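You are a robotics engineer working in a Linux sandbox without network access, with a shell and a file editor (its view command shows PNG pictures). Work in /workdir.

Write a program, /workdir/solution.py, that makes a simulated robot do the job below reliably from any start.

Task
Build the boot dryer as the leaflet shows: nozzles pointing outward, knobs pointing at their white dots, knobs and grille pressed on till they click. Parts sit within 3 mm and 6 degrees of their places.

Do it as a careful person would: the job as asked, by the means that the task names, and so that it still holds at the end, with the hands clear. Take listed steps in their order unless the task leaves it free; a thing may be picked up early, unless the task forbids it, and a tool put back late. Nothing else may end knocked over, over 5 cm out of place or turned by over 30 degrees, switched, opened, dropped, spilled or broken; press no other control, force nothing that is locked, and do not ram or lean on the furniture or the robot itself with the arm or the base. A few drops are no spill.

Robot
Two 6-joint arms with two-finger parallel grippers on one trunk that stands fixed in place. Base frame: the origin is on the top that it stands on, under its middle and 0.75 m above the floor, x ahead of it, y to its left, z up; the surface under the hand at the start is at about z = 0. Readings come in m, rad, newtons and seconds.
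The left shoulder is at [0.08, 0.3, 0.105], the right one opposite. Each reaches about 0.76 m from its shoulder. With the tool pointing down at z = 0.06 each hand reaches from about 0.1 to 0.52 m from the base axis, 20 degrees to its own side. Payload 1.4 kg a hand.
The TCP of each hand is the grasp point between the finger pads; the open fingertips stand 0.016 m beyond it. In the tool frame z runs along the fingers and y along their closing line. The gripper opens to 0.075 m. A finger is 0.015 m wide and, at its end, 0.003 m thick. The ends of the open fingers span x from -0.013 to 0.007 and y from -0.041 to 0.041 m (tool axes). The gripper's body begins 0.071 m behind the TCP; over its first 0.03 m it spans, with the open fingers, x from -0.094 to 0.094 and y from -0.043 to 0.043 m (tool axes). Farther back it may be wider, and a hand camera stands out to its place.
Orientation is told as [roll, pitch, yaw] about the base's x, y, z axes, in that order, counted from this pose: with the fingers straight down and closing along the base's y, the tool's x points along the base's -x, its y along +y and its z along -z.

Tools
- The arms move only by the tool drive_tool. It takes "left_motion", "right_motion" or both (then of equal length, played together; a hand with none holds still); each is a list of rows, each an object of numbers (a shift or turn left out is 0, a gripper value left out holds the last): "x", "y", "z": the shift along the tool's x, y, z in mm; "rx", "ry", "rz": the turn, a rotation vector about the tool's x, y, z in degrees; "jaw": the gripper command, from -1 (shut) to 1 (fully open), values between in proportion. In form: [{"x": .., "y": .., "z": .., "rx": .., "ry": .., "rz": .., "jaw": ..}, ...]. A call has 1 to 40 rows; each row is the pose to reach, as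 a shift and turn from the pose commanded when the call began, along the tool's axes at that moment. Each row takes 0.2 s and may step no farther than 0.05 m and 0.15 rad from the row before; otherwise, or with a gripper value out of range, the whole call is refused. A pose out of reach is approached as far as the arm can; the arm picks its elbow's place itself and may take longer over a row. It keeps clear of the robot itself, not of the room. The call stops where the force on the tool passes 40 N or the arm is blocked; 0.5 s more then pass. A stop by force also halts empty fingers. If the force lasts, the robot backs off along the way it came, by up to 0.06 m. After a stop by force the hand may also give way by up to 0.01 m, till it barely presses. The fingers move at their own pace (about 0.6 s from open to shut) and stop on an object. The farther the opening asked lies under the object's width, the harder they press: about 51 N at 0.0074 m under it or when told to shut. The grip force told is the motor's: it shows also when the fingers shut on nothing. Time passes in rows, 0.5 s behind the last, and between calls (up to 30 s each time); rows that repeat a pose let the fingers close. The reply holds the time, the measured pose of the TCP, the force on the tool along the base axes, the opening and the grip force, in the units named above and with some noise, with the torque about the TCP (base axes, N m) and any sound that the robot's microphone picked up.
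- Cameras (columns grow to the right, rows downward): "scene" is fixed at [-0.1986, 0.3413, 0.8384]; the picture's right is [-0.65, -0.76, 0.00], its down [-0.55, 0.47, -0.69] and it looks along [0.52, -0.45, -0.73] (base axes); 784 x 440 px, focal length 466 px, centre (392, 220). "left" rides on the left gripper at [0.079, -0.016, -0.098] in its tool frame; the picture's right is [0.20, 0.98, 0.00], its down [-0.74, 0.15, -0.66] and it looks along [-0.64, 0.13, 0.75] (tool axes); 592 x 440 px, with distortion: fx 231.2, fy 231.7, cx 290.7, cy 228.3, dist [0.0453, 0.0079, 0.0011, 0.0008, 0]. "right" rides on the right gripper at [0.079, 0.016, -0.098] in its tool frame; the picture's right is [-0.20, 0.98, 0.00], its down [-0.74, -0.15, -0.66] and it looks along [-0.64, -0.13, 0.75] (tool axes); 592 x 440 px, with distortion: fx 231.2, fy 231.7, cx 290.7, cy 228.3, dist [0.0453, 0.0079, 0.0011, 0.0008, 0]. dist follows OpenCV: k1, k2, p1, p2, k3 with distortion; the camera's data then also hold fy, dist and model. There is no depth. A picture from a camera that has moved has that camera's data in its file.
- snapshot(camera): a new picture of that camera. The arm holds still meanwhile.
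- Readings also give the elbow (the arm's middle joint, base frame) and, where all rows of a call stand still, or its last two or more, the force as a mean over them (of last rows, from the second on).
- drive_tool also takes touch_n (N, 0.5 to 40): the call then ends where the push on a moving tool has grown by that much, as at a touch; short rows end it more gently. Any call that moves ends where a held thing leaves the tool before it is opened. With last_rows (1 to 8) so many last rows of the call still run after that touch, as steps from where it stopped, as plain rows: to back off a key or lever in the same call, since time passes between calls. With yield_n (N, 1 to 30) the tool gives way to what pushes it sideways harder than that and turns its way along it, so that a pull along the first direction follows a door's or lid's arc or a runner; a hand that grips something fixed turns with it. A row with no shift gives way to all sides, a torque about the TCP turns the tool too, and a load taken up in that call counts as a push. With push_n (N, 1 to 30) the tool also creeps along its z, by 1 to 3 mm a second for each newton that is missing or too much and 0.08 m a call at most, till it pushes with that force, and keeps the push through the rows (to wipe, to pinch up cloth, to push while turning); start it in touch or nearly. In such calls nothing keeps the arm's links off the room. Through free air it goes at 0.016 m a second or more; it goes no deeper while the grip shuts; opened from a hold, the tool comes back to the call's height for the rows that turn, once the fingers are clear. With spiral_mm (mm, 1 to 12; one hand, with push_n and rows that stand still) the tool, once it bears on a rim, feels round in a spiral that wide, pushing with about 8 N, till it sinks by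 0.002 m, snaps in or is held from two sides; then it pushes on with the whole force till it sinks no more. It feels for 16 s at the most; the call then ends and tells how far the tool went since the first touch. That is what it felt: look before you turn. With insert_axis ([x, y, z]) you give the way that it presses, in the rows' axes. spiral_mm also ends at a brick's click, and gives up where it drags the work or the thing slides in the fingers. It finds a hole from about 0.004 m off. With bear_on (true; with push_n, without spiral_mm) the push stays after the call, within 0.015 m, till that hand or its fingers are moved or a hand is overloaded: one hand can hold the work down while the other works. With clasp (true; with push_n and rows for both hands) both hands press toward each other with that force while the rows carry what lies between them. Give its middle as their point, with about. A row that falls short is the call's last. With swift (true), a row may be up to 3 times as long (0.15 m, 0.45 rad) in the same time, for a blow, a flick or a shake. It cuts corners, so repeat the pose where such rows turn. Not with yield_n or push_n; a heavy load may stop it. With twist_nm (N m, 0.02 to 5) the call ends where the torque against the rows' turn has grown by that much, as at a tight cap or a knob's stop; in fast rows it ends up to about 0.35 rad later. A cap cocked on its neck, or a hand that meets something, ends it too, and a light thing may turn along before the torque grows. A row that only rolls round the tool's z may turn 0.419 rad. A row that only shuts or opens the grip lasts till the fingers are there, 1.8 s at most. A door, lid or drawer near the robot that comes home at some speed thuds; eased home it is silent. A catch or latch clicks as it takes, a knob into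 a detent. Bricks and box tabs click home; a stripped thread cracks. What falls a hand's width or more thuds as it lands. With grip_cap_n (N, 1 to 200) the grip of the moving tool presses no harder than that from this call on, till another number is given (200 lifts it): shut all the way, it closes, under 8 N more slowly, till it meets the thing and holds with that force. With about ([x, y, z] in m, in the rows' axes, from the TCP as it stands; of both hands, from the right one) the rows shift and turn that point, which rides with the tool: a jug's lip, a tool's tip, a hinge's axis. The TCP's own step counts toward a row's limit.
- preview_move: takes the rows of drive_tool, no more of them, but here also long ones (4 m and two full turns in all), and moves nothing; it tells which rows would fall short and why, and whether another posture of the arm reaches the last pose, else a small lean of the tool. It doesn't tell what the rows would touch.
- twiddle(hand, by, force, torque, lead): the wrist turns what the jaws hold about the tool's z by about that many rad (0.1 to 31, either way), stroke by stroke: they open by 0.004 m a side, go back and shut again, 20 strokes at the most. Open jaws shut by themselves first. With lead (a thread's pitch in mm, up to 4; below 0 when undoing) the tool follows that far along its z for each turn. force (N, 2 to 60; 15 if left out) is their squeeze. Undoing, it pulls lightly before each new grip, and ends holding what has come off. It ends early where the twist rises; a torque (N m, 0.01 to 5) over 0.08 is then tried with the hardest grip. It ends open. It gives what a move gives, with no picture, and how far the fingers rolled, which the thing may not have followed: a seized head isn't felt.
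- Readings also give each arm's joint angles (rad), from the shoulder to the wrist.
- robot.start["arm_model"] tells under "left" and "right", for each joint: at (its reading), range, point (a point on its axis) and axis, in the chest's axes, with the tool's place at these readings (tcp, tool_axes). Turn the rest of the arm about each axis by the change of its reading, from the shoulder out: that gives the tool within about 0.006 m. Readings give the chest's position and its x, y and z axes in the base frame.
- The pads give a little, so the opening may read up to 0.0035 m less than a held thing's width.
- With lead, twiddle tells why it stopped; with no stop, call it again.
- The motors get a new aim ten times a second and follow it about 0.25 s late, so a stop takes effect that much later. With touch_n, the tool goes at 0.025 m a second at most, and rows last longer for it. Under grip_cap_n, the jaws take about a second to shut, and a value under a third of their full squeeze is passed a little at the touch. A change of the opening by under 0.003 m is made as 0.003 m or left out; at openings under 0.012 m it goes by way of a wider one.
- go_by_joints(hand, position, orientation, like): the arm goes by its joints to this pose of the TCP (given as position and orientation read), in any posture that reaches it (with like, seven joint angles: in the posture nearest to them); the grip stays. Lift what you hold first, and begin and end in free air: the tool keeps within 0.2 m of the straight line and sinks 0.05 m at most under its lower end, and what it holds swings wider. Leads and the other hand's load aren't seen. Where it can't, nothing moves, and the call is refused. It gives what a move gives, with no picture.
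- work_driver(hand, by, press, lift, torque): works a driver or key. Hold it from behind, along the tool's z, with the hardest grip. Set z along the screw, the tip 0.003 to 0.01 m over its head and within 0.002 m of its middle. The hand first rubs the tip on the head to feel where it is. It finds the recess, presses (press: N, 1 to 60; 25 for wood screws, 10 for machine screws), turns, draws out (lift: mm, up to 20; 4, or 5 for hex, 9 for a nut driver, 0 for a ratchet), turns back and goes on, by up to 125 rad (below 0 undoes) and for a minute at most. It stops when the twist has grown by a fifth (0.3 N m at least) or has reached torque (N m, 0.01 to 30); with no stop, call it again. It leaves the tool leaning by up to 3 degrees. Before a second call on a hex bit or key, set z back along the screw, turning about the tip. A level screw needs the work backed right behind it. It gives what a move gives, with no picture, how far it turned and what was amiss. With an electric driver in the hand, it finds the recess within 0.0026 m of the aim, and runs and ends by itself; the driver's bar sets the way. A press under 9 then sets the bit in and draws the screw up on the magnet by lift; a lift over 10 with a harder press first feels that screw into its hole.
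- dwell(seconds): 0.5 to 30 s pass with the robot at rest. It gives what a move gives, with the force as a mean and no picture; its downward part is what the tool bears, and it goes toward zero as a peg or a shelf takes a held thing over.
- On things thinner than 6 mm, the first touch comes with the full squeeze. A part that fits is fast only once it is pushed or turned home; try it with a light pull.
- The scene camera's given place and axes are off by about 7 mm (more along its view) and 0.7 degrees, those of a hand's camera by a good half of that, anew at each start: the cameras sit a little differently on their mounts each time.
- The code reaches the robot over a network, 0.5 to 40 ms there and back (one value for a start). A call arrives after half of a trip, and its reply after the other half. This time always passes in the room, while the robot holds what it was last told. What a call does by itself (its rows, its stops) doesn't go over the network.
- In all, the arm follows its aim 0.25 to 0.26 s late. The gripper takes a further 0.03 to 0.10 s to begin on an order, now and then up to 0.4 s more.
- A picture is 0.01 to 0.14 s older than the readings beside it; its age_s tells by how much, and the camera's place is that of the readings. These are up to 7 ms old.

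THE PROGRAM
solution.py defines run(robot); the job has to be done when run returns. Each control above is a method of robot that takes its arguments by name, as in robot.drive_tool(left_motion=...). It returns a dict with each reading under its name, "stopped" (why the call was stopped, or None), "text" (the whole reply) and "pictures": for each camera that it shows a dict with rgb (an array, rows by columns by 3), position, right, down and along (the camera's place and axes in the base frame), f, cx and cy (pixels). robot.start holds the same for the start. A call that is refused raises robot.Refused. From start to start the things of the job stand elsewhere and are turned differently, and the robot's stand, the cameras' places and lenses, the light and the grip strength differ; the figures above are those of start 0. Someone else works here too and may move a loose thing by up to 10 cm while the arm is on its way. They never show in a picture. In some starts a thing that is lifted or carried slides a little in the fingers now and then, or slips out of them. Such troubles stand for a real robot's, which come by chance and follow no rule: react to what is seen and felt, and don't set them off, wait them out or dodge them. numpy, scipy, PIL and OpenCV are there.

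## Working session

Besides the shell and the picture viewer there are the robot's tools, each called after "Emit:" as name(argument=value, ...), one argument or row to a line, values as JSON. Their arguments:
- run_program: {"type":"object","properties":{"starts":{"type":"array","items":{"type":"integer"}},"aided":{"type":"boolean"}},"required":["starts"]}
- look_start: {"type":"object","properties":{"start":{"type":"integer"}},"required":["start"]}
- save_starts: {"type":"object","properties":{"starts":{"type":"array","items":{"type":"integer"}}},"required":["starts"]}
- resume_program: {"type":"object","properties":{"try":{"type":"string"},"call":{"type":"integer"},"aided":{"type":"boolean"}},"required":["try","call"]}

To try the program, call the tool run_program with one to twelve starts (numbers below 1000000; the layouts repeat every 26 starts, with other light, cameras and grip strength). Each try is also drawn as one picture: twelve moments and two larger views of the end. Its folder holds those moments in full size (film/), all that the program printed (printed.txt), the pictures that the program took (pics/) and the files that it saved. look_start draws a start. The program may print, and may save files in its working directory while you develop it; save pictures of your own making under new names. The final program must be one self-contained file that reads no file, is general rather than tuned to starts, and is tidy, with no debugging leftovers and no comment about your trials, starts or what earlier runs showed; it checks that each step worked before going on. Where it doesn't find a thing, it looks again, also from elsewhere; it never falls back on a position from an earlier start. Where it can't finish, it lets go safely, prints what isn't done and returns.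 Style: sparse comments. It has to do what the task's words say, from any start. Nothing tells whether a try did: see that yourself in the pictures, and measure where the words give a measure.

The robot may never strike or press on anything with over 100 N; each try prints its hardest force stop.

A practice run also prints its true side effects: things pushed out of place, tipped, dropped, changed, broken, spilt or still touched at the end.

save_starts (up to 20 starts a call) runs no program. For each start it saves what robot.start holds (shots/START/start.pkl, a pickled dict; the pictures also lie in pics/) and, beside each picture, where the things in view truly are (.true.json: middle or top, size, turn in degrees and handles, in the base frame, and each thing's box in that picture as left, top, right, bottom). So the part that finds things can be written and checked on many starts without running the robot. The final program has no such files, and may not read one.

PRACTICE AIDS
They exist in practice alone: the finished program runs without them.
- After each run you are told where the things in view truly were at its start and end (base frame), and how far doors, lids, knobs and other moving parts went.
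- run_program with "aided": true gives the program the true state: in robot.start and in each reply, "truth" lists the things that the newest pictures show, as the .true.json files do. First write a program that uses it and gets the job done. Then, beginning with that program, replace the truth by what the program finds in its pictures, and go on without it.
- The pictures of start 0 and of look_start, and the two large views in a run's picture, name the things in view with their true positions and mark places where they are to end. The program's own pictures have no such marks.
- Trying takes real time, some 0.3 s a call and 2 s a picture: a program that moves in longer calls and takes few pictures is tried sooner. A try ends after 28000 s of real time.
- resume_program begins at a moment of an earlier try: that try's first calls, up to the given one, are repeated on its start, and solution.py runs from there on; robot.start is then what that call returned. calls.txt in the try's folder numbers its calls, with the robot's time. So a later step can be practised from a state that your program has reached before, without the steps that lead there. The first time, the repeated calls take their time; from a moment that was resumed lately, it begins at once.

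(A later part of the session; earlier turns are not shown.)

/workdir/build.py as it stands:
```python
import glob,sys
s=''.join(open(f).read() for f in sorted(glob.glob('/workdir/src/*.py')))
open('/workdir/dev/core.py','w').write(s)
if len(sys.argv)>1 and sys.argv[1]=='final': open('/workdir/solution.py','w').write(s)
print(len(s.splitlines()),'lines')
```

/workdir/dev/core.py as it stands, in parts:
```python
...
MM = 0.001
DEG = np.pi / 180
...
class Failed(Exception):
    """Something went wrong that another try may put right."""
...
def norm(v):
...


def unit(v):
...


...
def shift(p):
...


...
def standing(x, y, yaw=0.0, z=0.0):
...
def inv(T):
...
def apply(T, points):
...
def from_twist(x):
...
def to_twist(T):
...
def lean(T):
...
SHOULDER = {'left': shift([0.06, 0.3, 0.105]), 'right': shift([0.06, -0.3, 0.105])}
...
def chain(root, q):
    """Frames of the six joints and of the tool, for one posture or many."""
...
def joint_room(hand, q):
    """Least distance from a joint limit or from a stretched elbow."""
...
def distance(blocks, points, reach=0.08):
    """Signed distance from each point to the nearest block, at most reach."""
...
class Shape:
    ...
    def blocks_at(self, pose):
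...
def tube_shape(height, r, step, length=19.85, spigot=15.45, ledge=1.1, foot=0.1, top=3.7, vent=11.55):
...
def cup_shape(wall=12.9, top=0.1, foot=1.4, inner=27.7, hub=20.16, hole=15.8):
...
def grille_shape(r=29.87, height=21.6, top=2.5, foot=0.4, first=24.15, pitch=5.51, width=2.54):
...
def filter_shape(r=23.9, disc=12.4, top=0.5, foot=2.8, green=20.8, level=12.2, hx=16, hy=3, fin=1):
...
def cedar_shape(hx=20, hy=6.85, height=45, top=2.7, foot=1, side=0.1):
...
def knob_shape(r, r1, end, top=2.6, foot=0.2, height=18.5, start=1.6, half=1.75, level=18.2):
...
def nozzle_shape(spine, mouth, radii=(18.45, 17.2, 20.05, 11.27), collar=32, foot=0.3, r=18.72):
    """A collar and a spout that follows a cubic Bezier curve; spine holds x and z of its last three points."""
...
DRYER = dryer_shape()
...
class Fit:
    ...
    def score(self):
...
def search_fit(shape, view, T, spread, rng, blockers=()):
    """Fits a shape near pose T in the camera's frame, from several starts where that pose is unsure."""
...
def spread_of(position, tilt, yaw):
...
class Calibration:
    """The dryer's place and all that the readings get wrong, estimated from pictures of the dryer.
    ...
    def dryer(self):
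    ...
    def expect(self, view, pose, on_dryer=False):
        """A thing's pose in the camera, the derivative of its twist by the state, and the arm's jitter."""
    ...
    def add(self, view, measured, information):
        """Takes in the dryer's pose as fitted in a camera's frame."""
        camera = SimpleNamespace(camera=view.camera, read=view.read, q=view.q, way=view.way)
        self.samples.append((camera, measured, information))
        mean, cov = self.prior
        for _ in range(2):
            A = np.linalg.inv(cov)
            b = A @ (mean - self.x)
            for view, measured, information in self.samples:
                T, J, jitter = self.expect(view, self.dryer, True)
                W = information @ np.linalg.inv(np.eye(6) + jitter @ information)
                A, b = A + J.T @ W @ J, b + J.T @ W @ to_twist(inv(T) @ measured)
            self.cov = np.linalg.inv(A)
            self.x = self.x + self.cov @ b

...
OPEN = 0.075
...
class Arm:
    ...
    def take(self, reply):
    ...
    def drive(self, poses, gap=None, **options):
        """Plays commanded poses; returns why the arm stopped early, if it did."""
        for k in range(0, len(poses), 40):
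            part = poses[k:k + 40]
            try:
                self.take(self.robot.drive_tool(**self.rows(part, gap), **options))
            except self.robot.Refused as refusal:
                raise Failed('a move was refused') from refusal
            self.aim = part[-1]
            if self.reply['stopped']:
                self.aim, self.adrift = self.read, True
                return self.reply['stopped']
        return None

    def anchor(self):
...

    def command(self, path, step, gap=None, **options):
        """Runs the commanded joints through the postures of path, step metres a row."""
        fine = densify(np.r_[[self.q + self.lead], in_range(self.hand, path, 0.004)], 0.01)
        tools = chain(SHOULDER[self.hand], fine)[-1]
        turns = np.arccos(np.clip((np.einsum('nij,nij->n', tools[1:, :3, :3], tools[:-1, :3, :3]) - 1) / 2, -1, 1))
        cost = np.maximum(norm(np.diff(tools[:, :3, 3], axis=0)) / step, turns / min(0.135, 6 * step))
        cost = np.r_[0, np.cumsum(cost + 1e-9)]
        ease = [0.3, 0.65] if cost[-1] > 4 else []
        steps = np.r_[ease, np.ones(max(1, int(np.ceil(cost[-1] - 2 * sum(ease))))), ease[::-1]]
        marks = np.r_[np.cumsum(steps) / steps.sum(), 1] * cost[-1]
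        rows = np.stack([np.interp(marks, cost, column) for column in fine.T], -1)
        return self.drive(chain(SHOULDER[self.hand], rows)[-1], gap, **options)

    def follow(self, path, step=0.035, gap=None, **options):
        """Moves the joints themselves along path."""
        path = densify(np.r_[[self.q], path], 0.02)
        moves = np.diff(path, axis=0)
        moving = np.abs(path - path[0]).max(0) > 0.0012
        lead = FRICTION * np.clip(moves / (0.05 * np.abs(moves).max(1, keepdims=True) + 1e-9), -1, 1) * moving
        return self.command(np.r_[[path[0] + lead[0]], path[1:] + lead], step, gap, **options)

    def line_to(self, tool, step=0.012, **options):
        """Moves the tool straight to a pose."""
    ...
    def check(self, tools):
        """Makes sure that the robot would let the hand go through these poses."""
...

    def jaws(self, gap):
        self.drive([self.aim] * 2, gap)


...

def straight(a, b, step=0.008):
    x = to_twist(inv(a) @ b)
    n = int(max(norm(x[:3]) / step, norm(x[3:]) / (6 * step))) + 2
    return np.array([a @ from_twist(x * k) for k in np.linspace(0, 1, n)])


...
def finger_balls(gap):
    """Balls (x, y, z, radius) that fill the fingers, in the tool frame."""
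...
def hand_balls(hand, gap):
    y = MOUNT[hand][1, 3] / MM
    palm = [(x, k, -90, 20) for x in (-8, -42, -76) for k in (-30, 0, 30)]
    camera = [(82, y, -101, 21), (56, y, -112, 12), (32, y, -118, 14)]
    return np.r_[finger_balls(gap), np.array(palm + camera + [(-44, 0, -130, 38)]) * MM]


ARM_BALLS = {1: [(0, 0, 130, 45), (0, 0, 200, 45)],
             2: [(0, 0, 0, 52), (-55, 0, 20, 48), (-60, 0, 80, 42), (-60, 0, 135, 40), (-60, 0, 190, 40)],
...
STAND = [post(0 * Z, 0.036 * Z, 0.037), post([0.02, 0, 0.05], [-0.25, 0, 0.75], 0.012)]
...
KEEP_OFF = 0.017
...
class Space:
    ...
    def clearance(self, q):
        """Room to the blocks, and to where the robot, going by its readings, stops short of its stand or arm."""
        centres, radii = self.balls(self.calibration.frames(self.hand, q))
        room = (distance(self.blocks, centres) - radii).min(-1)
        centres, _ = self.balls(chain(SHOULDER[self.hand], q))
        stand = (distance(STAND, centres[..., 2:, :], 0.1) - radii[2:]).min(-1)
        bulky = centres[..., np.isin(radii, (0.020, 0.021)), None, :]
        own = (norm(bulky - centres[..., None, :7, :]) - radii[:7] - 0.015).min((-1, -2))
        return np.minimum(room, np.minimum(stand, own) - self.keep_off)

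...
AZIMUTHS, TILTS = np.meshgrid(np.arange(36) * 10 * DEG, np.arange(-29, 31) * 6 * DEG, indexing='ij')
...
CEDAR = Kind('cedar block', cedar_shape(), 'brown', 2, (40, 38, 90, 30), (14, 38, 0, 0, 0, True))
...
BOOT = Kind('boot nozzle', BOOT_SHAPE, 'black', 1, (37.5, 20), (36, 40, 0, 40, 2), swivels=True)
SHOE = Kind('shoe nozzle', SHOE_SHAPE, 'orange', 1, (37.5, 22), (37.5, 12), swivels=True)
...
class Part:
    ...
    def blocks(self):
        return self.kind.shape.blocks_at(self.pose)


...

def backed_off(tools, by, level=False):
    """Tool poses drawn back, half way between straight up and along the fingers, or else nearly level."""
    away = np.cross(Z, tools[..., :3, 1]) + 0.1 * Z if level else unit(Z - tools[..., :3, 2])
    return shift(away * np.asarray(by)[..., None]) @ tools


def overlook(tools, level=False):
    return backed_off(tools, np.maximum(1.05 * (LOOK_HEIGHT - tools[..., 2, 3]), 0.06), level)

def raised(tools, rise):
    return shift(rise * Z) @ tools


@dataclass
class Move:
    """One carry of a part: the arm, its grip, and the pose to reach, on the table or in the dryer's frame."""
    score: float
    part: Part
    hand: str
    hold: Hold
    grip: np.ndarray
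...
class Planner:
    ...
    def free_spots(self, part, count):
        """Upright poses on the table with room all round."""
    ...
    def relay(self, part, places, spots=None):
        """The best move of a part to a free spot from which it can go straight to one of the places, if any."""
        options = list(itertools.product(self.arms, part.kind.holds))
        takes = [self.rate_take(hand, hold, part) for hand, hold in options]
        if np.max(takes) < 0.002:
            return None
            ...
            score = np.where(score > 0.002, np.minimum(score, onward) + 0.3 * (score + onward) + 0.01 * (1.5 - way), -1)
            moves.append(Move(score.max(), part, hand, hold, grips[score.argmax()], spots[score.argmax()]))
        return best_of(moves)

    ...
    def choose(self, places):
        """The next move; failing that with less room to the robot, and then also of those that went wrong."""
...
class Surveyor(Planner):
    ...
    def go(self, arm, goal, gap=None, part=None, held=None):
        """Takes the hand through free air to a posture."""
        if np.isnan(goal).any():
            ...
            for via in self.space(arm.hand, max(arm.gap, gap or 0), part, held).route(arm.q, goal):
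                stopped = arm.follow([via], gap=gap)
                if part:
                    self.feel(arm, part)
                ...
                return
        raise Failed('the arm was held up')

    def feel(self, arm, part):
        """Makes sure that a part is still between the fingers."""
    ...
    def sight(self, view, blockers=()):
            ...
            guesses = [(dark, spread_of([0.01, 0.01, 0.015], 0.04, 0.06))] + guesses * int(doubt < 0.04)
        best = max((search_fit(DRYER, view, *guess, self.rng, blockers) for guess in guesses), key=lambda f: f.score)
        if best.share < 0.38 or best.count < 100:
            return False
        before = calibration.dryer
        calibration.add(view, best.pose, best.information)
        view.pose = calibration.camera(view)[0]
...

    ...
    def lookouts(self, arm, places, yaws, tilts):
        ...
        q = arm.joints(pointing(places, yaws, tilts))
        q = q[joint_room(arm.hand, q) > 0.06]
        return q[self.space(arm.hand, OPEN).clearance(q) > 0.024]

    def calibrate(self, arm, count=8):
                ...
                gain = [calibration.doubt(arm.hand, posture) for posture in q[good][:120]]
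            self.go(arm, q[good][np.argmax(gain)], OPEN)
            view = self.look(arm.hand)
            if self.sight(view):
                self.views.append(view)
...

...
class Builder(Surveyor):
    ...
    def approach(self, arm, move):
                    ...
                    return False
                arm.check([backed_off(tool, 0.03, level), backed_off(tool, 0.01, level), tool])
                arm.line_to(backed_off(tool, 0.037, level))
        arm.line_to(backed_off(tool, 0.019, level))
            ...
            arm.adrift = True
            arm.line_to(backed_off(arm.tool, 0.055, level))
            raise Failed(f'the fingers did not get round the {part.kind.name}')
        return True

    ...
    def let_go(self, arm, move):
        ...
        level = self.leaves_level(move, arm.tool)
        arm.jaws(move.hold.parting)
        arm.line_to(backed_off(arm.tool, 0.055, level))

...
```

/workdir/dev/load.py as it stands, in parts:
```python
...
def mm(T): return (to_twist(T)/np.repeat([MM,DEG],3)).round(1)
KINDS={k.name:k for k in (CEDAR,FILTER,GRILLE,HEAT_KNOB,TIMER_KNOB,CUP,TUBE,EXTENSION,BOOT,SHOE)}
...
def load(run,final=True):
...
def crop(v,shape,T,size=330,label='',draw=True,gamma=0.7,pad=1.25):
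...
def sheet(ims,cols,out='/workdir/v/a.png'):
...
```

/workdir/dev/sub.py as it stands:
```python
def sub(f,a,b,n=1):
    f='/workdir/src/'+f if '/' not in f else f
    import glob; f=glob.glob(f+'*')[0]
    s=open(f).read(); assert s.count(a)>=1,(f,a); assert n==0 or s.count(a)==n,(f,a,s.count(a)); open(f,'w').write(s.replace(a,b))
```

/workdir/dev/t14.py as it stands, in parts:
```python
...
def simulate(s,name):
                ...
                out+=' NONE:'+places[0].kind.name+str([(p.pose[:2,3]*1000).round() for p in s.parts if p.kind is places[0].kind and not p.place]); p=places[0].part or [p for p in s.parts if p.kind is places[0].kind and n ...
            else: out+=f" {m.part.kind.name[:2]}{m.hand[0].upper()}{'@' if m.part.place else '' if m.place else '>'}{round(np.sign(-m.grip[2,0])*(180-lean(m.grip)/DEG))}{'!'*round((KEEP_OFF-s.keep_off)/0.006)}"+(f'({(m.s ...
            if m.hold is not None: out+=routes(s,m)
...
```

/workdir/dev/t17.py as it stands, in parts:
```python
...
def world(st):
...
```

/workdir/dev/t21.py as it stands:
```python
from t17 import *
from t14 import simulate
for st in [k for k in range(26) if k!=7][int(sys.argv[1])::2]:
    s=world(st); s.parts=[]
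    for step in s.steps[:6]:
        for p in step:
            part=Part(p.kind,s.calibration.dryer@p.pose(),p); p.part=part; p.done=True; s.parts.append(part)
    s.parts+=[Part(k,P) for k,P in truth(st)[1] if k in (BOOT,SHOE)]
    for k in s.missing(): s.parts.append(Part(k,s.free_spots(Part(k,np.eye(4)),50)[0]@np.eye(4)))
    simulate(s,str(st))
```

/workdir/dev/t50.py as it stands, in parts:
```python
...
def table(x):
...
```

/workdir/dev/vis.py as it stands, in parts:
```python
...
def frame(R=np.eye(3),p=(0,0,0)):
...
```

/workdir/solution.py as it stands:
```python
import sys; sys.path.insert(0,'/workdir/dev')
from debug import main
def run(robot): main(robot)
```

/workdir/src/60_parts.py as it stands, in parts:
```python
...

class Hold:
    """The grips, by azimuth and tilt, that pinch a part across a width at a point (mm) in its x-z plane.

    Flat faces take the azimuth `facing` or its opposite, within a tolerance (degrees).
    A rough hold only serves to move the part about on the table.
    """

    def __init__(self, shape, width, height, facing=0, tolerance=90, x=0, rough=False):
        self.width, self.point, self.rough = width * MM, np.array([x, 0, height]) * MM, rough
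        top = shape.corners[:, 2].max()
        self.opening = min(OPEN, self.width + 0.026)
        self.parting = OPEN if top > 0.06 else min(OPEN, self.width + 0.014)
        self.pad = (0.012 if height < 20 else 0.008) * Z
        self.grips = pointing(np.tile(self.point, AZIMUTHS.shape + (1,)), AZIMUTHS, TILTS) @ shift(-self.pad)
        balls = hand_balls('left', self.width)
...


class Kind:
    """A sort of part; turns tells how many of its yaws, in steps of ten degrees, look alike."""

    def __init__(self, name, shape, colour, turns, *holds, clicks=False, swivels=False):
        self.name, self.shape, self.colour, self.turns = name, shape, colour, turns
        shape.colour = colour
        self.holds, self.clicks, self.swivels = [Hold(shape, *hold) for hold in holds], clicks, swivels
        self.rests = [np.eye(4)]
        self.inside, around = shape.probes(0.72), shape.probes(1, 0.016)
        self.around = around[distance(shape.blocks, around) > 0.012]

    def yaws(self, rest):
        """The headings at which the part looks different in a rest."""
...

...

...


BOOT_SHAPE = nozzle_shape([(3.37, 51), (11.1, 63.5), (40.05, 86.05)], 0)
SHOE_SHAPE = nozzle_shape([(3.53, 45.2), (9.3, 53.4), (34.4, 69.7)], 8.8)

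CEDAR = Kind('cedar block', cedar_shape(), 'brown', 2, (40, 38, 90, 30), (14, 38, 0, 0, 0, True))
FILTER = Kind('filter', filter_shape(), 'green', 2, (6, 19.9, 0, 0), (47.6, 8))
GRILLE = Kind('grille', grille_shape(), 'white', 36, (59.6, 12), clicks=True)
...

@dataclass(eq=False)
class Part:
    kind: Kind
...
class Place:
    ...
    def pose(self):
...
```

```bash
cd /workdir; cp -r src /tmp/src_backup_ctx7; cd dev; cat > /tmp/e1.py <<'EOF'
from sub import sub
# A: guard
sub('40',"""            if self.reply['stopped']:
                self.aim, self.adrift = self.read, True
                return self.reply['stopped']
        return None
""","""            if self.reply['stopped'] or 'out of reach' in self.reply['text']:
                self.aim, self.adrift = self.read, True
                return True
        return False
""")
sub('40',"returns why the arm stopped early, if it did.","tells whether the arm stopped short.")
sub('40',"def command(self, path, step, gap=None, **options):","def command(self, path, step, **options):")
sub('40',"return self.drive(chain(SHOULDER[self.hand], rows)[-1], gap, **options)","return self.drive(chain(SHOULDER[self.hand], rows)[-1], **options)")
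sub('40',"def follow(self, path, step=0.035, gap=None, **options):","def follow(self, path, step=0.035, **options):")
sub('40',"path[1:] + lead], step, gap, **options)","path[1:] + lead], step, **options)")
sub('40',"""    def jaws(self, gap):
""","""    def withdraw(self, level=False):
        \"\"\"Draws the open fingers back from round a part, by another way if the first is shut.\"\"\"
        start = self.tool
        for away in (backed_off(start, 0.055, level), start @ shift(-0.055 * Z), raised(start, 0.055)):
            with suppress(Failed):
                self.line_to(away)
            if norm((self.tool - start)[:3, 3]) > 0.025:
                return

    def jaws(self, gap):
""")
sub('65','''def backed_off(tools, by, level=False):
    """Tool poses drawn back, half way between straight up and along the fingers, or else nearly level."""
    away = np.cross(Z, tools[..., :3, 1]) + 0.1 * Z if level else unit(Z - tools[..., :3, 2])
    return shift(away * np.asarray(by)[..., None]) @ tools


''','')
sub('65','''def raised(tools, rise):
    return shift(rise * Z) @ tools


''','')
sub('40','''def straight(a, b, step=0.008):''','''def raised(tools, rise):
    return shift(rise * Z) @ tools


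def backed_off(tools, by, level=False):
    """Tool poses drawn back, half way between straight up and along the fingers, or else nearly level."""
    away = np.cross(Z, tools[..., :3, 1]) + 0.1 * Z if level else unit(Z - tools[..., :3, 2])
    return shift(away * np.asarray(by)[..., None]) @ tools


def straight(a, b, step=0.008):''')
sub('80',"""                stopped = arm.follow([via], gap=gap)
""","""                stopped = arm.follow([via])
""")
sub('80',"""            else:
                return
        raise Failed('the arm was held up')""","""            else:
                if gap and abs(gap - arm.gap) > 0.002:
                    arm.jaws(gap)
                return
        raise Failed('the arm was held up')""")
sub('90',"""            arm.line_to(backed_off(arm.tool, 0.055, level))
            raise""","""            arm.withdraw(level)
            raise""")
sub('90',"""        arm.jaws(move.hold.parting)
        arm.line_to(backed_off(arm.tool, 0.055, level))""","""        arm.jaws(move.hold.parting)
        arm.withdraw(level)""")
sub('90',"""                arm.check([backed_off(tool, 0.03, level), backed_off(tool, 0.01, level), tool])
""","""                way_in = [backed_off(tool, by, level) for by in (0.03, 0.01, 0)]
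                arm.check(way_in + [raised(tool, 0.02), raised(tool, 0.04)] * (not part.place))
""")
# B: palm
sub('50',"""    camera = [(82""","""    palm += [(-85, k, -80, 10) for k in (-34, -11, 11, 34)] + [(x, k, -80, 10) for x in (-59, -25, 3) for k in (-34, 34)]
    camera = [(82""")
sub('50',"ARM_BALLS = {1: [(0, 0, 130, 45), (0, 0, 200, 45)],","ARM_BALLS = {1: [(0, 0, 65, 42), (0, 0, 130, 45), (0, 0, 200, 45)],")
sub('50',"stand = (distance(STAND, centres[..., 2:, :], 0.1) - radii[2:]).min(-1)","stand = (distance(STAND, centres[..., 3:, :], 0.1) - radii[3:]).min(-1)")
sub('50',"own = (norm(bulky - centres[..., None, :7, :]) - radii[:7] - 0.015).min((-1, -2))","own = (norm(bulky - centres[..., None, :8, :]) - radii[:8] - 0.015).min((-1, -2))")
sub('60',"""        return self.kind.shape.blocks_at(self.pose)
""","""        \"\"\"The blocks that bound it; a loose part's are given the wider a berth the higher they are.\"\"\"
        berth = 0 if self.place else 0.06
        return [(T, half + berth * T[2, 3], corner + berth * T[2, 3]) for T, half, corner in self.kind.shape.blocks_at(self.pose)]
""")
# C: calibration
sub('80',"q = q[joint_room(arm.hand, q) > 0.06]","q = q[(joint_room(arm.hand, q) > 0.06) & (q[:, 1] > -0.65)]")
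sub('80',"""            self.go(arm, q[good][np.argmax(gain)], OPEN)
""","""            self.go(arm, q[good][np.argmax(gain)], OPEN)
            arm.take(self.robot.dwell(seconds=0.5))
""")
EOF
python3 /tmp/e1.py 2>&1 | tail -3; PYTHONPATH=. python3 /tmp/e1.py 2>&1 | tail -3; cd ..; python3 build.py; cat dev/t43.py
```

```text
  File "/tmp/e1.py", line 1, in <module>
    from sub import sub
ModuleNotFoundError: No module named 'sub'
2269 lines
from load import *
d=load(sys.argv[1],False); rng=np.random.default_rng(0); fits={}
for i in range(16):
    v=d['views'][i]; T=v.notes[0][1]
    f=max((search_fit(DRYER,v,T,spread_of(s,a,a),rng) for s,a in ((0.002,0.005),(0.008,0.02),(0.015,0.04))),key=lambda f:f.score); fits[i]=(v,f)
    m=[m for m in d['moves'] if m['t']<=d['meta'][i]['t']+1e-6 and m['hand']==v.camera][-1]
    print(i,v.camera,round(f.share,2),mm(inv(T)@f.pose),'q',np.array2string(v.q,precision=2),'way',v.way,'short',mm(inv(chain(SHOULDER[m['hand']],m['q'])[-1])@m['aim']),'F',m['F'])
for skip in (None,0,1,2,3):
    c=Calibration()
    for i,(v,f) in fits.items():
        if i!=skip and f.share>0.4: c.add(v,f.pose,f.information)
    print('skip',skip,(c.x[39:51]*1000).round())
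    for i,(v,f) in fits.items():
        if skip is None or i==skip: print('   ',i,mm(inv(c.expect(v,c.dryer,True)[0])@f.pose))
```

```bash
cd /workdir/dev; export PYTHONPATH=/workdir/dev; cat > /tmp/e2.py <<'EOF'
from sub import sub
sub('30','''        """Takes in the dryer's pose as fitted in a camera's frame."""''','''        """Takes in the dryer's pose as fitted in a camera's frame; pictures that disagree with the rest count less."""''')
sub('30',"""        for _ in range(2):
            A = np.linalg.inv(cov)""","""        for trusted in (camera, camera, None, None):
            A = np.linalg.inv(cov)""")
sub('30',"""                W = information @ np.linalg.inv(np.eye(6) + jitter @ information)
                A, b = A + J.T @ W @ J, b + J.T @ W @ to_twist(inv(T) @ measured)
""","""                W, off = information @ np.linalg.inv(np.eye(6) + jitter @ information), to_twist(inv(T) @ measured)
                W /= 1 if view is trusted else 1 + (off @ W @ off / 25) ** 2
                A, b = A + J.T @ W @ J, b + J.T @ W @ off
""")
sub('80',"""        best = max((search_fit(DRYER, view, *guess, self.rng, blockers) for guess in guesses), key=lambda f: f.score)
""","""        best = max((search_fit(DRYER, view, *guess, self.rng, blockers) for guess in guesses), key=lambda f: f.score)
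        if best.share < 0.45 and best.count >= 100:
            wider = search_fit(DRYER, view, T, spread + spread_of(0.012, 0.035, 0.035), self.rng, blockers)
            best = wider if wider.share > max(0.45, best.share + 0.1) else best
""")
EOF
python3 /tmp/e2.py; cd ..; python3 build.py; cd dev; cat > t51.py <<'EOF'
from load import *
for r in sys.argv[1:]:
    d=load(r,False); rng=np.random.default_rng(0); fits={}
    for i,e in enumerate(d['meta']):
        n=[n for n in e['notes'] if n[2]=='sight']
        if not n or len(fits)>30: continue
        v=d['views'][i]; T=n[0][1]
        f=max((search_fit(DRYER,v,T,spread_of(s,a,a),rng) for s,a in ((0.002,0.005),(0.012,0.035))),key=lambda f:f.score)
        if f.share>0.4 and f.count>=100: fits[i]=(v,f)
    c=Calibration(); pred=[]
    for i,(v,f) in fits.items():
        pred.append(round(norm(mm(inv(c.expect(v,c.dryer,True)[0])@f.pose)[:3]))); c.add(v,f.pose,f.information)
    out=[]
    for v,m,I in c.samples:
        T,J,jit=c.expect(v,c.dryer,True); W=I@np.linalg.inv(np.eye(6)+jit@I); o=to_twist(inv(T)@m); out.append(round(o@W@o))
    print(r,'chi',out,'\n   pred',pred)
EOF
python3 t51.py 020_start65 020_start61 020_start54
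```

```text
2273 linesTraceback (most recent call last):
  File "/workdir/dev/t51.py", line 1, in <module>
    from load import *
  File "/workdir/dev/load.py", line 2, in <module>
    from core import *
  File "/workdir/dev/core.py", line 14, in <module>
    import cv2
ModuleNotFoundError: No module named 'cv2'
```

```bash
cd /workdir/dev; echo $PYTHONPATH; cat > /usr/local/bin/ed1 <<'EOF' 2>/dev/null || echo nowrite
EOF
python3 t51.py 020_start65 020_start61 020_start54
```

```text
nowrite
020_start65 chi [3, 2, 8, 2455, 1, 1, 5, 2, 3, 3, 2, 1, 6, 3, 2, 1, 2, 1, 3, 3, 1, 2, 7, 1, 8, 2, 1, 2, 1, 3, 1] 
   pred [217, 8, 12, 21, 6, 0, 2, 1, 1, 2, 1, 1, 2, 1, 1, 0, 51, 15, 10, 3, 0, 3, 2, 1, 13, 1, 1, 0, 0, 1, 0]
020_start61 chi [2, 1, 3, 4, 2, 3, 9, 5, 1, 1, 2, 1, 1, 0, 1, 1, 0, 10, 6, 6, 2, 2, 1, 1, 2, 4, 2, 2, 4, 2, 3] 
   pred [201, 12, 8, 3, 2, 1, 3, 0, 24, 10, 5, 3, 1, 4, 1, 1, 8, 2, 3, 1, 0, 0, 0, 1, 0, 1, 1, 1, 0, 0, 1]
020_start54 chi [2, 2, 0, 2, 2, 2, 2, 2, 10, 5, 4, 1, 9, 3, 17, 2, 0, 3, 3, 2] 
   pred [62, 15, 3, 1, 1, 1, 2, 2, 19, 9, 1, 3, 2, 2, 2, 1, 16, 2, 1, 1]bash: /usr/local/bin/ed1: No such file or directory
```

```bash
cd /workdir/dev; cat > /tmp/e3.py <<'EOF'
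from sub import sub
sub('60',"""        self.allowed &= askew < (tolerance + 1) * DEG
        self.cost = 0.008 * np.abs(TILTS - 12 * DEG) + (0.02 * askew if tolerance < 90 else 0)
""","""        self.allowed &= askew < (tolerance + 1) * DEG
        if shape.sweeps:
            self.allowed &= ~self.bulges(shape)
        self.cost = 0.008 * np.abs(TILTS - 12 * DEG) + (0.02 * askew if tolerance < 90 else 0)

    def bulges(self, shape):
        \"\"\"For each grip, whether a spout would bear on a finger above the pinch.\"\"\"
        centres, _, radii, _ = (column[shape.sweeps[0][:, 2] > self.point[2]] for column in shape.sweeps)
        centres, balls = apply(inv(self.grips), centres), finger_balls(0)[::2]
        proud = np.abs(centres[..., 1]) + radii - self.width / 2
        aside = (norm(centres[..., None, ::2] - balls[:, :3:2]) - balls[:, 3]).min(-1)
        return ((proud > 0.0003) & (aside < np.sqrt(2 * radii * proud.clip(0)) + 0.002)).any(-1)
""")
sub('60',"(37.5, 20), (36, 40, 0, 40, 2), swivels=True)","(37.5, 25), (37.5, 14), swivels=True)")
sub('60',"(37.5, 22), (37.5, 12), swivels=True)","(37.5, 25), (37.5, 14), swivels=True)")
EOF
python3 - < /tmp/e3.py; cd ..; python3 build.py; cd dev; python3 - <<'EOF'
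from load import *
for k in (BOOT,SHOE):
  for h in k.holds:
    print(k.name,h.point*1000)
    for i in range(0,36,2):
        a=h.allowed[i]; t=(TILTS[i]/DEG).round().astype(int)
        def rng(a):
            e=np.flatnonzero(np.diff(np.r_[0,a,0])); return [(int(t[x]),int(t[y-1])) for x,y in zip(e[::2],e[1::2])]
        if i<=18: print('  az',i*10,rng(a),'standing',rng(a&h.standing[i]))
for k in KINDS.values(): print(k.name,[int(h.allowed.sum()) for h in k.holds])
EOF
```

```text
2283 lines
boot nozzle [ 0.  0. 25.]
  az 0 [(-174, -54), (12, 180)] standing [(12, 54)]
  az 20 [(-174, -54), (84, 180)] standing []
  az 40 [(-174, -174), (-120, -72), (114, 180)] standing []
  az 60 [(-108, -84), (126, 132)] standing []
  az 80 [] standing []
  az 100 [] standing []
  az 120 [(-102, -78), (132, 138)] standing []
  az 140 [(-174, -162), (-114, -60), (126, 180)] standing []
  az 160 [(-174, -30), (102, 180)] standing [(-48, -30)]
  az 180 [(-174, 6), (66, 180)] standing [(-48, 6)]
boot nozzle [ 0.  0. 14.]
  az 0 [(-174, -54), (18, 180)] standing [(18, 48)]
  az 20 [(-174, -48), (60, 180)] standing [(-48, -48)]
  az 40 [(-174, -48), (72, 180)] standing [(-48, -48)]
  az 60 [(-174, -48), (78, 180)] standing [(-48, -48)]
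  az 80 [(-174, -48), (84, 180)] standing [(-48, -48)]
  az 100 [(-174, -42), (90, 180)] standing [(-48, -42)]
  az 120 [(-174, -36), (90, 180)] standing [(-48, -36)]
  az 140 [(-174, -30), (96, 180)] standing [(-48, -30)]
  az 160 [(-174, -24), (90, 180)] standing [(-48, -24)]
  az 180 [(-174, 6), (72, 180)] standing [(-48, 6)]
shoe nozzle [ 0.  0. 25.]
  az 0 [(-174, 180)] standing [(-48, 54)]
  az 20 [(-174, -66), (90, 180)] standing []
  az 40 [] standing []
  az 60 [] standing []
  az 80 [] standing []
  az 100 [] standing []
  az 120 [] standing []
  az 140 [] standing []
  az 160 [(-174, -48), (114, 180)] standing [(-48, -48)]
  az 180 [(-174, 180)] standing [(-48, 54)]
shoe nozzle [ 0.  0. 14.]
  az 0 [(-174, -30), (-6, 180)] standing [(-48, -30), (-6, 48)]
  az 20 [(-174, -54), (66, 180)] standing []
  az 40 [(-174, -60), (78, 180)] standing []
  az 60 [(-174, -60), (84, 180)] standing []
  az 80 [(-174, -54), (90, 180)] standing []
  az 100 [(-174, -48), (96, 180)] standing [(-48, -48)]
  az 120 [(-174, -42), (102, 180)] standing [(-48, -42)]
  az 140 [(-174, -36), (102, 180)] standing [(-48, -36)]
  az 160 [(-174, -24), (96, 180)] standing [(-48, -24)]
  az 180 [(-174, 12), (36, 180)] standing [(-48, 12), (36, 48)]
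cedar block [840, 120]
filter [52, 2160]
grille [2160]
heat knob [2160]
timer knob [2160]
drip cup [2160]
air tube [2160]
extension [2160]
boot nozzle [729, 1487]
shoe nozzle [484, 1442]
```

```bash
cd /workdir/dev; sed -i 's/(37.5, 25), (37.5, 14), swivels/(37.5, 22), (37.5, 12), swivels/' ../src/60_parts.py; cd ..; python3 build.py; cd dev; (python3 t21.py 0 > /tmp/a0 2>&1 &  python3 t21.py 1 > /tmp/a1 2>&1; wait); cat /tmp/a0 /tmp/a1 | sort -n | cut -c1-260
```

```text
2283 lines
0: boR36[40] boR@66 boL>-42 boR30[-40] boL@90 shR24[-50] shR@0 shL42 17s
1: boL>0 boL48[20] boL@66 boR>0 boR48[-20] boR@66 shR30 shL30 21s
2: boL36[-80] boR@60 boL>-42 boL42(5) shL>-30 shL30 shR24 18s
3: boL36[-80] boR@60 boR36[80] boL@54[10] boL@60 shL30 shR30 10s
4: boR42 boL>-18 boL42[20] boL@66 shR>6 shR30 shL24 21s
5: boR>6 boL42[-60] boR@60 NONE:boot nozzle[array([505., 462.])] shR42 shL>12 shL24 16s
6: boL>30 boL48(8) boR42[-20] boR@66 shR24 shR>30 shR24 13s
8: boR24[80] boR@60[20] boR@72 boL48[-130] boR@54[-30] boR@60 shR24[-70] shR@12[-30] shL@72 shR30 13s
9: boR30[60] boR@60[20] boR@72 boL48[-130] boR@54[-30] boR@66 shR24[-60] shR@12[-20] shL@78 shR30 11s
10: boL48[20] boL@60 boL30(2)[-130] boR@60[-30] boR@60 shL>-42 shL42 shR18 13s
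11: boL>0 boL48(8) boR36 shR24 shR18 7s
12: boR30[70] boL@90[20] boR@72 boL>6 boR42(5) shR24[-50] shL@78 shR>-6 shR24 19s
13: boR30[70] boR@60[30] boL@96 boL>-42 boR30[-20] boR@66 shR36[-50] shL@78 shR30 15s
14: boL>18 boR42[60] boL@60 boL>0 boR42[-10] boR@60 shR42 shR>6 shR24 26s
15: boL>-36 boL42 boR>-12 boR42(5) shL24 shR18 15s
16: boL>30 boR42[50] boL@60 NONE:boot nozzle[array([ 294., -589.])] shL>0 shL42 shR-12(5) 14s
17: boR30[40] boR@66 boL48(6)[-150] boL@78[-50] boL@90 shR24[40] shR@12 shL>6 shL42 12s
18: boL36[-70] boR@60 boL>-36 boL42(5) shL>-18 shL42 shR24 19s
19: boL30[-70] boR@60[-10] boR@60 boL>-30 boL36[20] boL@66 shR42(3) shL>-12 shL24 21s
20: boR48[60] boL@60 boL42[-90] boR@36[-10] boR@60 shR48 shR24 10s
21: boR30[70] boL@66[20] boL@60 boL>-42 boR48[-10] boR@60 shL48 shR24 15s
22: boL>18 boR48[60] boL@60 boL42[-100] boR@36[-10] boR@60 shR36(7) shR24 17s
23: boR36[60] boL@66[10] boL@66 NONE:boot nozzle[array([569., 140.])] shL>0 shL48 shR24 9s
24: boR30[80] boL@60[20] boL@60 boR>-36 boR42(5) shL42 shR18 13s
25: boR30[80] boL@60[10] boL@60 boL30[-120] boR@60[-30] boR@66 shL>6 shL36 shR18 15s
```

```bash
cd /workdir/dev; python3 - <<'EOF'
from sub import sub
sub('60',"""        if shape.sweeps:
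            self.allowed &= ~self.bulges(shape)
        self.cost = 0.008 * np.abs(TILTS - 12 * DEG) + (0.02 * askew if tolerance < 90 else 0)
""","""        self.cost = 0.008 * np.abs(TILTS - 12 * DEG) + (0.02 * askew if tolerance < 90 else 0)
        if shape.sweeps:
            bulge = self.bulge(shape)
            self.allowed &= rough | (bulge < 0.0003)
            self.cost = self.cost + np.minimum(2 * bulge, 0.04)
""")
s=open('/workdir/src/60_parts.py').read()
a=s.index('    def bulges('); b=s.index('class Kind')
s=s[:a]+'''    def bulge(self, shape):
        """For each grip, by how much a spout would stand in a finger's way above the pinch."""
        centres, _, radii, _ = (column[shape.sweeps[0][:, 2] > self.point[2]] for column in shape.sweeps)
        centres, balls = apply(inv(self.grips), centres), finger_balls(0)[::2]
        aside = (norm(centres[..., None, ::2] - balls[:, :3:2]) - balls[:, 3] - 0.002).min(-1).clip(0)
        proud = np.abs(centres[..., 1]) + np.sqrt((radii ** 2 - aside ** 2).clip(0)) - self.width / 2
        return np.where(aside < radii, proud + 0.03 * centres[..., 2].clip(None, 0), 0).max(-1).clip(0)


'''+s[b:]
s=s.replace("(37.5, 22), (37.5, 12), swivels=True)","*COLLAR_HOLDS, swivels=True)")
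s=s.replace("\nCEDAR = Kind","COLLAR_HOLDS = (37.5, 25), (37.5, 14), (37.5, 20, 0, 90, 0, True)\n\nCEDAR = Kind")
open('/workdir/src/60_parts.py','w').write(s)
sub('65',"""            moves.append(Move(score.max(), part, hand, hold, grips[score.argmax()], spots[score.argmax()]))
""","""            best = score.argmax()
            moves.append(Move(score[best] / (1 + 4 * hold.rough), part, hand, hold, grips[best], spots[best]))
""")
EOF
cd ..; python3 build.py; cd dev; sed -i 's/{round(np.sign(-m.grip\[2,0\])\*(180-lean(m.grip)\/DEG))}/&{"~"*m.hold.rough}/' t14.py; sed -i "s/{\"~\"\*m.hold.rough}/{'~'*m.hold.rough}/" t14.py; (python3 t21.py 0 > /tmp/a0 2>&1 &  python3 t21.py 1 > /tmp/a1 2>&1; wait); cat /tmp/a0 /tmp/a1 | sort -n | cut -c1-260
```

```text
2287 lines
                                             ~~~~^^^^^^^^^^^^^^
                                             ~~~~^^^^^^^^^^^^^^
           ~~~~~~~~~~~~~~~~~~~~~~~~~~~~~~~~~~~~~~~~~~~~~~~~~~~~~~~~~~~~~~~~~~~~~~~~~~~~^^^^
           ~~~~~~~~~~~~~~~~~~~~~~~~~~~~~~~~~~~~~~~~~~~~~~~~~~~~~~~~~~~~~~~~~~~~~~~~~~~~^^^^
    FILTER = Kind('filter', filter_shape(), 'green', 2, (6, 19.9, 0, 0), (47.6, 8))
    FILTER = Kind('filter', filter_shape(), 'green', 2, (6, 19.9, 0, 0), (47.6, 8))
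    bulge = self.bulge(shape)
    bulge = self.bulge(shape)
    from core import *
    from core import *
    from load import *
    from load import *
    from t17 import *
    from t17 import *
    return np.where(aside < radii, proud + 0.03 * centres[..., 2].clip(None, 0), 0).max(-1).clip(0)
    return np.where(aside < radii, proud + 0.03 * centres[..., 2].clip(None, 0), 0).max(-1).clip(0)
    return umr_maximum(a, axis, None, out, keepdims, initial, where)
    return umr_maximum(a, axis, None, out, keepdims, initial, where)
    self.holds, self.clicks, self.swivels = [Hold(shape, *hold) for hold in holds], clicks, swivels
    self.holds, self.clicks, self.swivels = [Hold(shape, *hold) for hold in holds], clicks, swivels
  File "/workdir/dev/core.py", line 1147, in __init__
  File "/workdir/dev/core.py", line 1147, in __init__
  File "/workdir/dev/core.py", line 1157, in bulge
  File "/workdir/dev/core.py", line 1157, in bulge
  File "/workdir/dev/core.py", line 1166, in __init__
  File "/workdir/dev/core.py", line 1166, in __init__
  File "/workdir/dev/core.py", line 1190, in <module>
  File "/workdir/dev/core.py", line 1190, in <module>
  File "/workdir/dev/load.py", line 2, in <module>
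  File "/workdir/dev/load.py", line 2, in <module>
  File "/workdir/dev/t17.py", line 1, in <module>
  File "/workdir/dev/t17.py", line 1, in <module>
  File "/workdir/dev/t21.py", line 1, in <module>
  File "/workdir/dev/t21.py", line 1, in <module>
Traceback (most recent call last):
Traceback (most recent call last):
ValueError: zero-size array to reduction operation maximum which has no identity
ValueError: zero-size array to reduction operation maximum which has no identity
```

```bash
cd /workdir/dev; python3 - <<'EOF'
from sub import sub
sub('60',".clip(None, 0), 0).max(-1).clip(0)",".clip(None, 0), 0).max(-1, initial=0)")
EOF
cd ..; python3 build.py; cd dev; python3 -c "
from load import *
for k in KINDS.values(): print(k.name,[int(h.allowed.sum()) for h in k.holds],end='; ')"; (python3 t21.py 0 > /tmp/a0 2>&1 &  python3 t21.py 1 > /tmp/a1 2>&1; wait); cat /tmp/a0 /tmp/a1 | sort -n | cut -c1-260 | tail -26
```

```text
2287 lines
cedar block [840, 120]; filter [52, 2160]; grille [2160]; heat knob [2160]; timer knob [2160]; drip cup [2160]; air tube [2160]; extension [2160]; boot nozzle [1021, 1541, 1607]; shoe nozzle [674, 1538, 1622]; 0: boR48[20] boR@66 boL>-36 boR48(7) shR18[-60] shR@0 shL42 15s
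1: boL>6 boL48(6) boR>6 boR48 shL30 shR30 11s
2: boL>42 boR48(6) boL>-42 boL42 shL>0 shL24 shR24 26s
3: boR48 boL48 shR30 shL24 6s
4: boR48 boL>-6 boL48 shR24 shL24 9s
5: boR>-6 boL48[-40] boR@60 boL>-42 boL42 shR42 shL>6 shL18 33s
6: boL42 boR48 shR>24 shR24 shR24 19s
8: boR42[30] boR@66 boL>-30 boR42 shR24[-60] shR@12[-20] shL@78 shR30 18s
9: boR30[60] boR@60[20] boR@72 boL>12 boR42 shR24[50] shL@84[10] shL@72 shR18 13s
10: boL48(4) boL>-36 boR42 shL>-24 shL42 shR18 13s
11: boL>-6 boL48 boR42 shR24 shR18 9s
12: boR30[70] boL@90[20] boR@72 boL>0 boR42 shR30[-30] shL@78 shR>12 shR18 25s
13: boR30[70] boR@60[30] boL@96 boL>-36 boR42 shR36[-40] shL@78 shR30 11s
14: boR42(5)[50] boL@60 boL>0 boR42 shR30 shL24 10s
15: boL42(4) boR>-12 boR42 shL24 shR24 9s
16: boR>-42 boR42[40] boL@60 boL>12 boR48 shR30(4) shL24 19s
17: boR30[40] boR@66 boL48(6)[-140] boR@48[-30] boR@60 shR24[30] shR@18 shL>6 shL42 17s
18: boL36[-70] boR@60 boL>-30 boL42 shR36 shL18 11s
19: boL30[-70] boR@60[-10] boR@60 boL>-48 boL42 shL36 shR24 11s
20: boR48[50] boL@54 boL>24 boR42 shR48 shR18 10s
21: boR42[40] boL@66 boL>-36 boR42 shL48 shR24 10s
22: boR48(2)[50] boL@60 boL>42 boR42 shR42 shR18 10s
23: boR30[70] boL@66[20] boL@66 boL>-48 boR42 shL>0 shL48 shR18 12s
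24: boR30[80] boL@60[20] boL@60 boR>12 boR42 shR36 shL>6 shL24 23s
25: boR42[70] boL@60 boL>12 boR42 shL>12 shR36 shR24 21s
```

```bash
cd /workdir/dev; grep -c rough t14.py; cat t46.py | head -20; python3 - <<'EOF'
from load import *
ims=[]
for r in ['020_start61','020_start62','020_start64']:
    d=load(r,False)
    for i,e in enumerate(d['meta']):
        for n in e['notes']:
            if n[0]=='cedar block' and n[2] in('approach','held') and len(ims)<12 and (n[2]=='approach'):
                ims.append(crop(d['views'][i],CEDAR.shape,n[1],250,f'{r[-2:]} {i}',False))
sheet(ims[:8],4)
EOF
python3 -c "
import json;print(json.load(open('/workdir/shots/0/pics/000_scene.true.json'))['things'][:3])" | cut -c1-900
```

```text
1
from load import *
ims=[]
for r in runs(sys.argv[1]):
    d=load(r,False); last=-9
    for i,e in enumerate(d['meta']):
        for name,T,who,sh in e['notes']:
            if who=='held' and name.startswith(sys.argv[2]) and sh<float(sys.argv[3]):
                if i>last+1 or sh<0.45: ims.append(crop(d['views'][i],KINDS[name].shape,T,250,f'{r[9:]} #{i} {sh:.2f}',gamma=0.55,pad=1.1))
                last=i
print(len(ims)); sheet(ims[:24],6)
[{'name': 'boot dryer base', 'centre': [0.357, -0.229, 0.042], 'size': [0.27, 0.24, 0.084], 'yaw': -88.0, 'tilt': 0, 'foot_top_z': [0.0, 0.084], 'box': [349, 161, 491, 275]}, {'name': 'dryer air filter', 'centre': [0.121, 0.026, 0.014], 'size': [0.048, 0.048, 0.028], 'yaw': -130.0, 'tilt': 0, 'foot_top_z': [0.0, 0.028], 'box': [395, 334, 420, 358]}, {'name': 'cedar scent block', 'centre': [0.129, -0.259, 0.023], 'size': [0.04, 0.014, 0.045], 'yaw': 92.0, 'tilt': 0, 'foot_top_z': [0.0, 0.045], 'box': [490, 251, 509, 275]}]
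```

View /workdir/v/a.png

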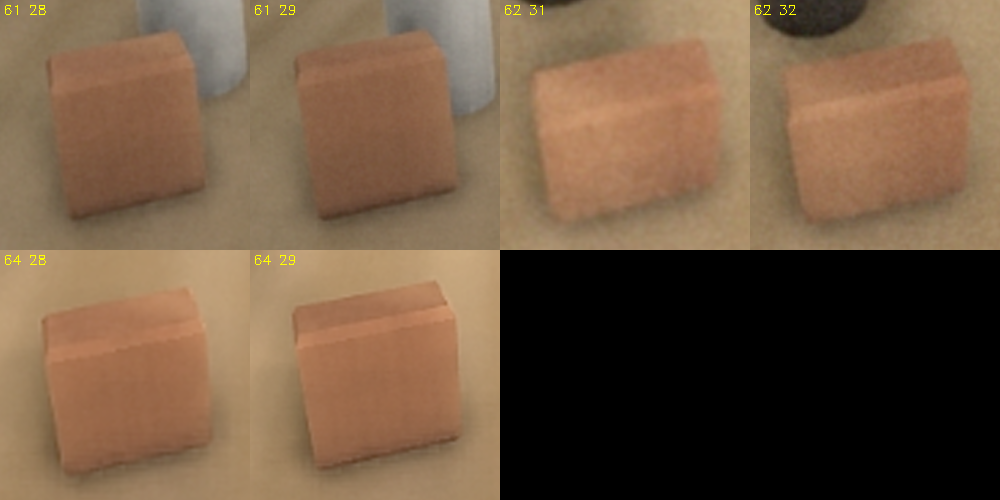

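```bash
cd /workdir/dev; python3 - <<'EOF'
from sub import sub
s=open('/workdir/src/60_parts.py').read()
a=s.index('class Hold'); b=s.index('        self.grips = ')
s=s[:a]+'''class Hold:
    """The grips, by azimuth and tilt, that pinch a part across a width at a height, aside of its axis (mm).

    Flat faces take the azimuth `facing` or its opposite, within a tolerance (degrees). A shallow hold uses
    the very tips of the fingers. A rough hold only serves to move the part about on the table.
    """

    def __init__(self, shape, width, height, facing=0, tolerance=90, aside=0, shallow=False, rough=False):
        self.width, self.point, self.rough = width * MM, np.array([0, aside, height]) * MM, rough
        top = shape.corners[:, 2].max()
        self.opening = min(OPEN, self.width + 0.026)
        self.parting = OPEN if top > 0.06 else min(OPEN, self.width + 0.014)
        self.pad = (0.012 if shallow else 0.008) * Z
'''+s[b:]
a=s.index('class Kind'); b=s.index('        self.inside, around')
s=s[:a]+'''class Kind:
    """A sort of part; turns tells how many of its yaws, in steps of ten degrees, look alike.

    Each of its sides is a direction that points down when it has fallen over.
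    """

    def __init__(self, name, shape, colour, turns, holds, sides=(), clicks=False, swivels=False):
        self.name, self.shape, self.colour, self.turns = name, shape, colour, turns
        shape.colour = colour
        self.holds, self.clicks, self.swivels = [Hold(shape, **hold) for hold in holds], clicks, swivels
        self.rests = [np.eye(4)] + [lying(shape, side) for side in sides]
'''+s[b:]
s=s.replace('class Kind:','''def lying(shape, down):
    """The pose of a shape on the table, its middle over the origin, with this direction pointing down."""
    T = from_twist(np.r_[0, 0, 0, Rotation.align_vectors([-Z], [down])[0].as_rotvec()])
    x, y, _ = apply(T, shape.middle[None])[0]
    return shift([-x, -y, -apply(T, shape.corners)[:, 2].min()]) @ T


class Kind:''')
a=s.index('BOOT_SHAPE ='); b=s.index('@dataclass(eq=False)\nclass Part')
s=s[:a]+'''def nozzle(name, colour, spine, mouth):
    holds = [dict(width=37.5, height=25), dict(width=37.5, height=14, shallow=True),
             dict(width=37.5, height=20, rough=True)]
    return Kind(name, nozzle_shape(spine, mouth), colour, 1, holds, [(0.17, 1, 0), (0.17, -1, 0)], swivels=True)


CEDAR = Kind('cedar block', cedar_shape(), 'brown', 2,
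             [dict(width=40, height=38, facing=90, tolerance=30), dict(width=14, height=38, tolerance=0, rough=True),
              dict(width=40, height=37, facing=90, tolerance=0, aside=-3, shallow=True, rough=True)], [Y, X])
FILTER = Kind('filter', filter_shape(), 'green', 2,
              [dict(width=6, height=19.9, tolerance=0, shallow=True), dict(width=47.6, height=8, shallow=True)])
GRILLE = Kind('grille', grille_shape(), 'white', 36, [dict(width=59.6, height=12, shallow=True)], clicks=True)
HEAT_KNOB = Kind('heat knob', knob_shape(14.3, 13.2, 12.8), 'red', 1, [dict(width=28.8, height=10, shallow=True)],
                 clicks=True)
TIMER_KNOB = Kind('timer knob', knob_shape(16.9, 16.1, 15.3), 'black', 1, [dict(width=34, height=10, shallow=True)],
                  clicks=True)
CUP = Kind('drip cup', cup_shape(), 'blue', 36, [dict(width=60, height=8, shallow=True)])
TUBE = Kind('air tube', tube_shape(94.7, 19.1, 18.2), 'white', 36, [dict(width=38, height=50)], [X])
EXTENSION = Kind('extension', tube_shape(72, 18.8, 18.7), 'blue', 36, [dict(width=38, height=32)], [X])
BOOT = nozzle('boot nozzle', 'black', [(3.37, 51), (11.1, 63.5), (40.05, 86.05)], 0)
SHOE = nozzle('shoe nozzle', 'orange', [(3.53, 45.2), (9.3, 53.4), (34.4, 69.7)], 8.8)


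'''+s[b:]
open('/workdir/src/60_parts.py','w').write(s)
EOF
cd ..; python3 build.py; cd dev; cat > t52.py <<'EOF'
from t17 import *
import time
rng=np.random.default_rng(int(sys.argv[1]))
for kind,step in [(CEDAR,0),(TUBE,4),(EXTENSION,5),(BOOT,6),(SHOE,7)]:
  for rest in kind.rests[1:]:
    out=f'{kind.name} {rest[2,:3].round(1)}:'; t=time.time()
    for trial in range(int(sys.argv[2])):
        st=rng.choice([k for k in range(26) if k!=7]); s=world(st)
        for stp in s.steps[:step]:
            for p in stp:
                part=next((q for q in s.parts if q.kind is p.kind and not q.place),None) or Part(p.kind,None)
                if part not in s.parts: s.parts.append(part)
                part.pose=s.calibration.dryer@p.pose(); part.place=p; p.part=part; p.done=True
        s.parts=[p for p in s.parts if p.kind is not kind]
        part=Part(kind,np.eye(4)); s.rng=rng
        spots=s.free_spots(part,200); spots=spots[(norm((spots-s.calibration.dryer)[:,:3,3])<0.4)&(spots[:,0,3]<0.5)]
        part.pose=spots[0]@rest; s.parts.append(part); out+=f' {st}'; place=[p for p in s.steps[step] if p.kind is kind][0]
        for _ in range(6):
            m=s.choose([place])
            if not m: out+=f'NONE{(part.pose[:2,3]*1000).round()}'; break
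            out+=f"{m.hand[0].upper()}{'' if m.part is part else 'o'}{'@' if m.part.place else '=' if m.place else '>'}{round(np.sign(-m.grip[2,0])*(180-lean(m.grip)/DEG))}{'!'*round((KEEP_OFF-s.keep_off)/0.006)}"
            if m.place or (m.part is part and lean(m.target)<0.1): break
            m.part.pose=m.target
    print(out,f'{time.time()-t:.0f}s',flush=True)
EOF
(python3 t52.py 0 8 > /tmp/a0 2>&1 &  python3 t52.py 1 8 > /tmp/a1 2>&1; wait); cat /tmp/a0 /tmp/a1 | sort | cut -c1-260 | tail -26
```

```text
2304 lines
air tube [-1.  0.  0.]: 22NONE[ 59. -93.] 9R=66 9NONE[212.  60.] 8R=66 14R=66 19R>-54 3R>-42 18R=60 33s
air tube [-1.  0.  0.]: 4L>-60!! 10NONE[274. 257.] 12Lo>6NONE[274. 242.] 16NONE[ 235. -264.] 9NONE[ 483. -576.] 4NONE[ 417. -343.] 10R>-60 6NONE[ 265. -283.] 91s
boot nozzle [-0.2  1.  -0. ]: 10L>-42!! 17R=78 8R>-42 14R>-42 13L=78 11L=78 25L=78 8R>-42 25s
boot nozzle [-0.2  1.  -0. ]: 21L>-48 20R=78 8R>-42 24R>-42 0R=78 3L>-42 1L=78 25R>-42 18s
boot nozzle [-0.2 -1.  -0. ]: 21L>-42 24R=78 0R>-42 9R=84 8R=78 15L=84 6L=78 6R>-42 16s
boot nozzle [-0.2 -1.  -0. ]: 8L>-48 3L>-48! 23R>-42 16L>-42 13R>-42 1L>-42 15R=90 16R=78 31s
cedar block [ 0. -1.  0.]: 12L>-54 13NONE[ 135. -465.] 22NONE[ 284. -383.] 3R>-48 3NONE[ 214. -261.] 3Lo>18NONE[457. 367.] 16L>-42 11NONE[ 317. -278.] 64s
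cedar block [ 0. -1.  0.]: 22NONE[35. 99.] 16Lo>24NONE[223. 272.] 24R>60 6R>-42 1NONE[  65. -110.] 4L>-54 2NONE[ 145. -173.] 9NONE[148. -12.] 63s
cedar block [-1.  0.  0.]: 12NONE[207. 152.] 0L>-54! 10R>-48 4L>54 6R>-48 4NONE[ 130. -200.] 20NONE[ 231. -282.] 16L>-54 46s
cedar block [-1.  0.  0.]: 19NONE[407. 312.] 13NONE[ 282. -434.] 19L>48 8NONE[ 144. -409.] 15R>-48 19NONE[ 362. -268.] 1NONE[78. 83.] 2NONE[272. 269.] 58s
extension [-1.  0.  0.]: 18R=54 24L=78 2L=96!! 12R=90 22L=48 18L=72 1L=90 0R=66 7s
extension [-1.  0.  0.]: 9L=72 25L=48 21R=84 1L=66 25L=96 11NONE[378. 243.] 0R=48 15L=96 14s
shoe nozzle [-0.2  1.  -0. ]: 11R=84!! 21NONE[ 127. -384.] 2L=84 11L>-42 4R=84 16R=84!! 4L=84 24R>-42 77s
shoe nozzle [-0.2  1.  -0. ]: 24R=84 13L=84 3R=84 6R=84 23R>-42 22R=84 3R>-48 10R>-42 24s
shoe nozzle [-0.2 -1.  -0. ]: 15R=84 4L>-48 13R=84 3L=84 16R>-48 21R>-42 14R>-42 11R>-42 57s
shoe nozzle [-0.2 -1.  -0. ]: 2NONE[ 23. -66.] 22L>-42 5R=84!! 2R=84 2L=84 23L>-42 21R>-42 21L=84 100s
```

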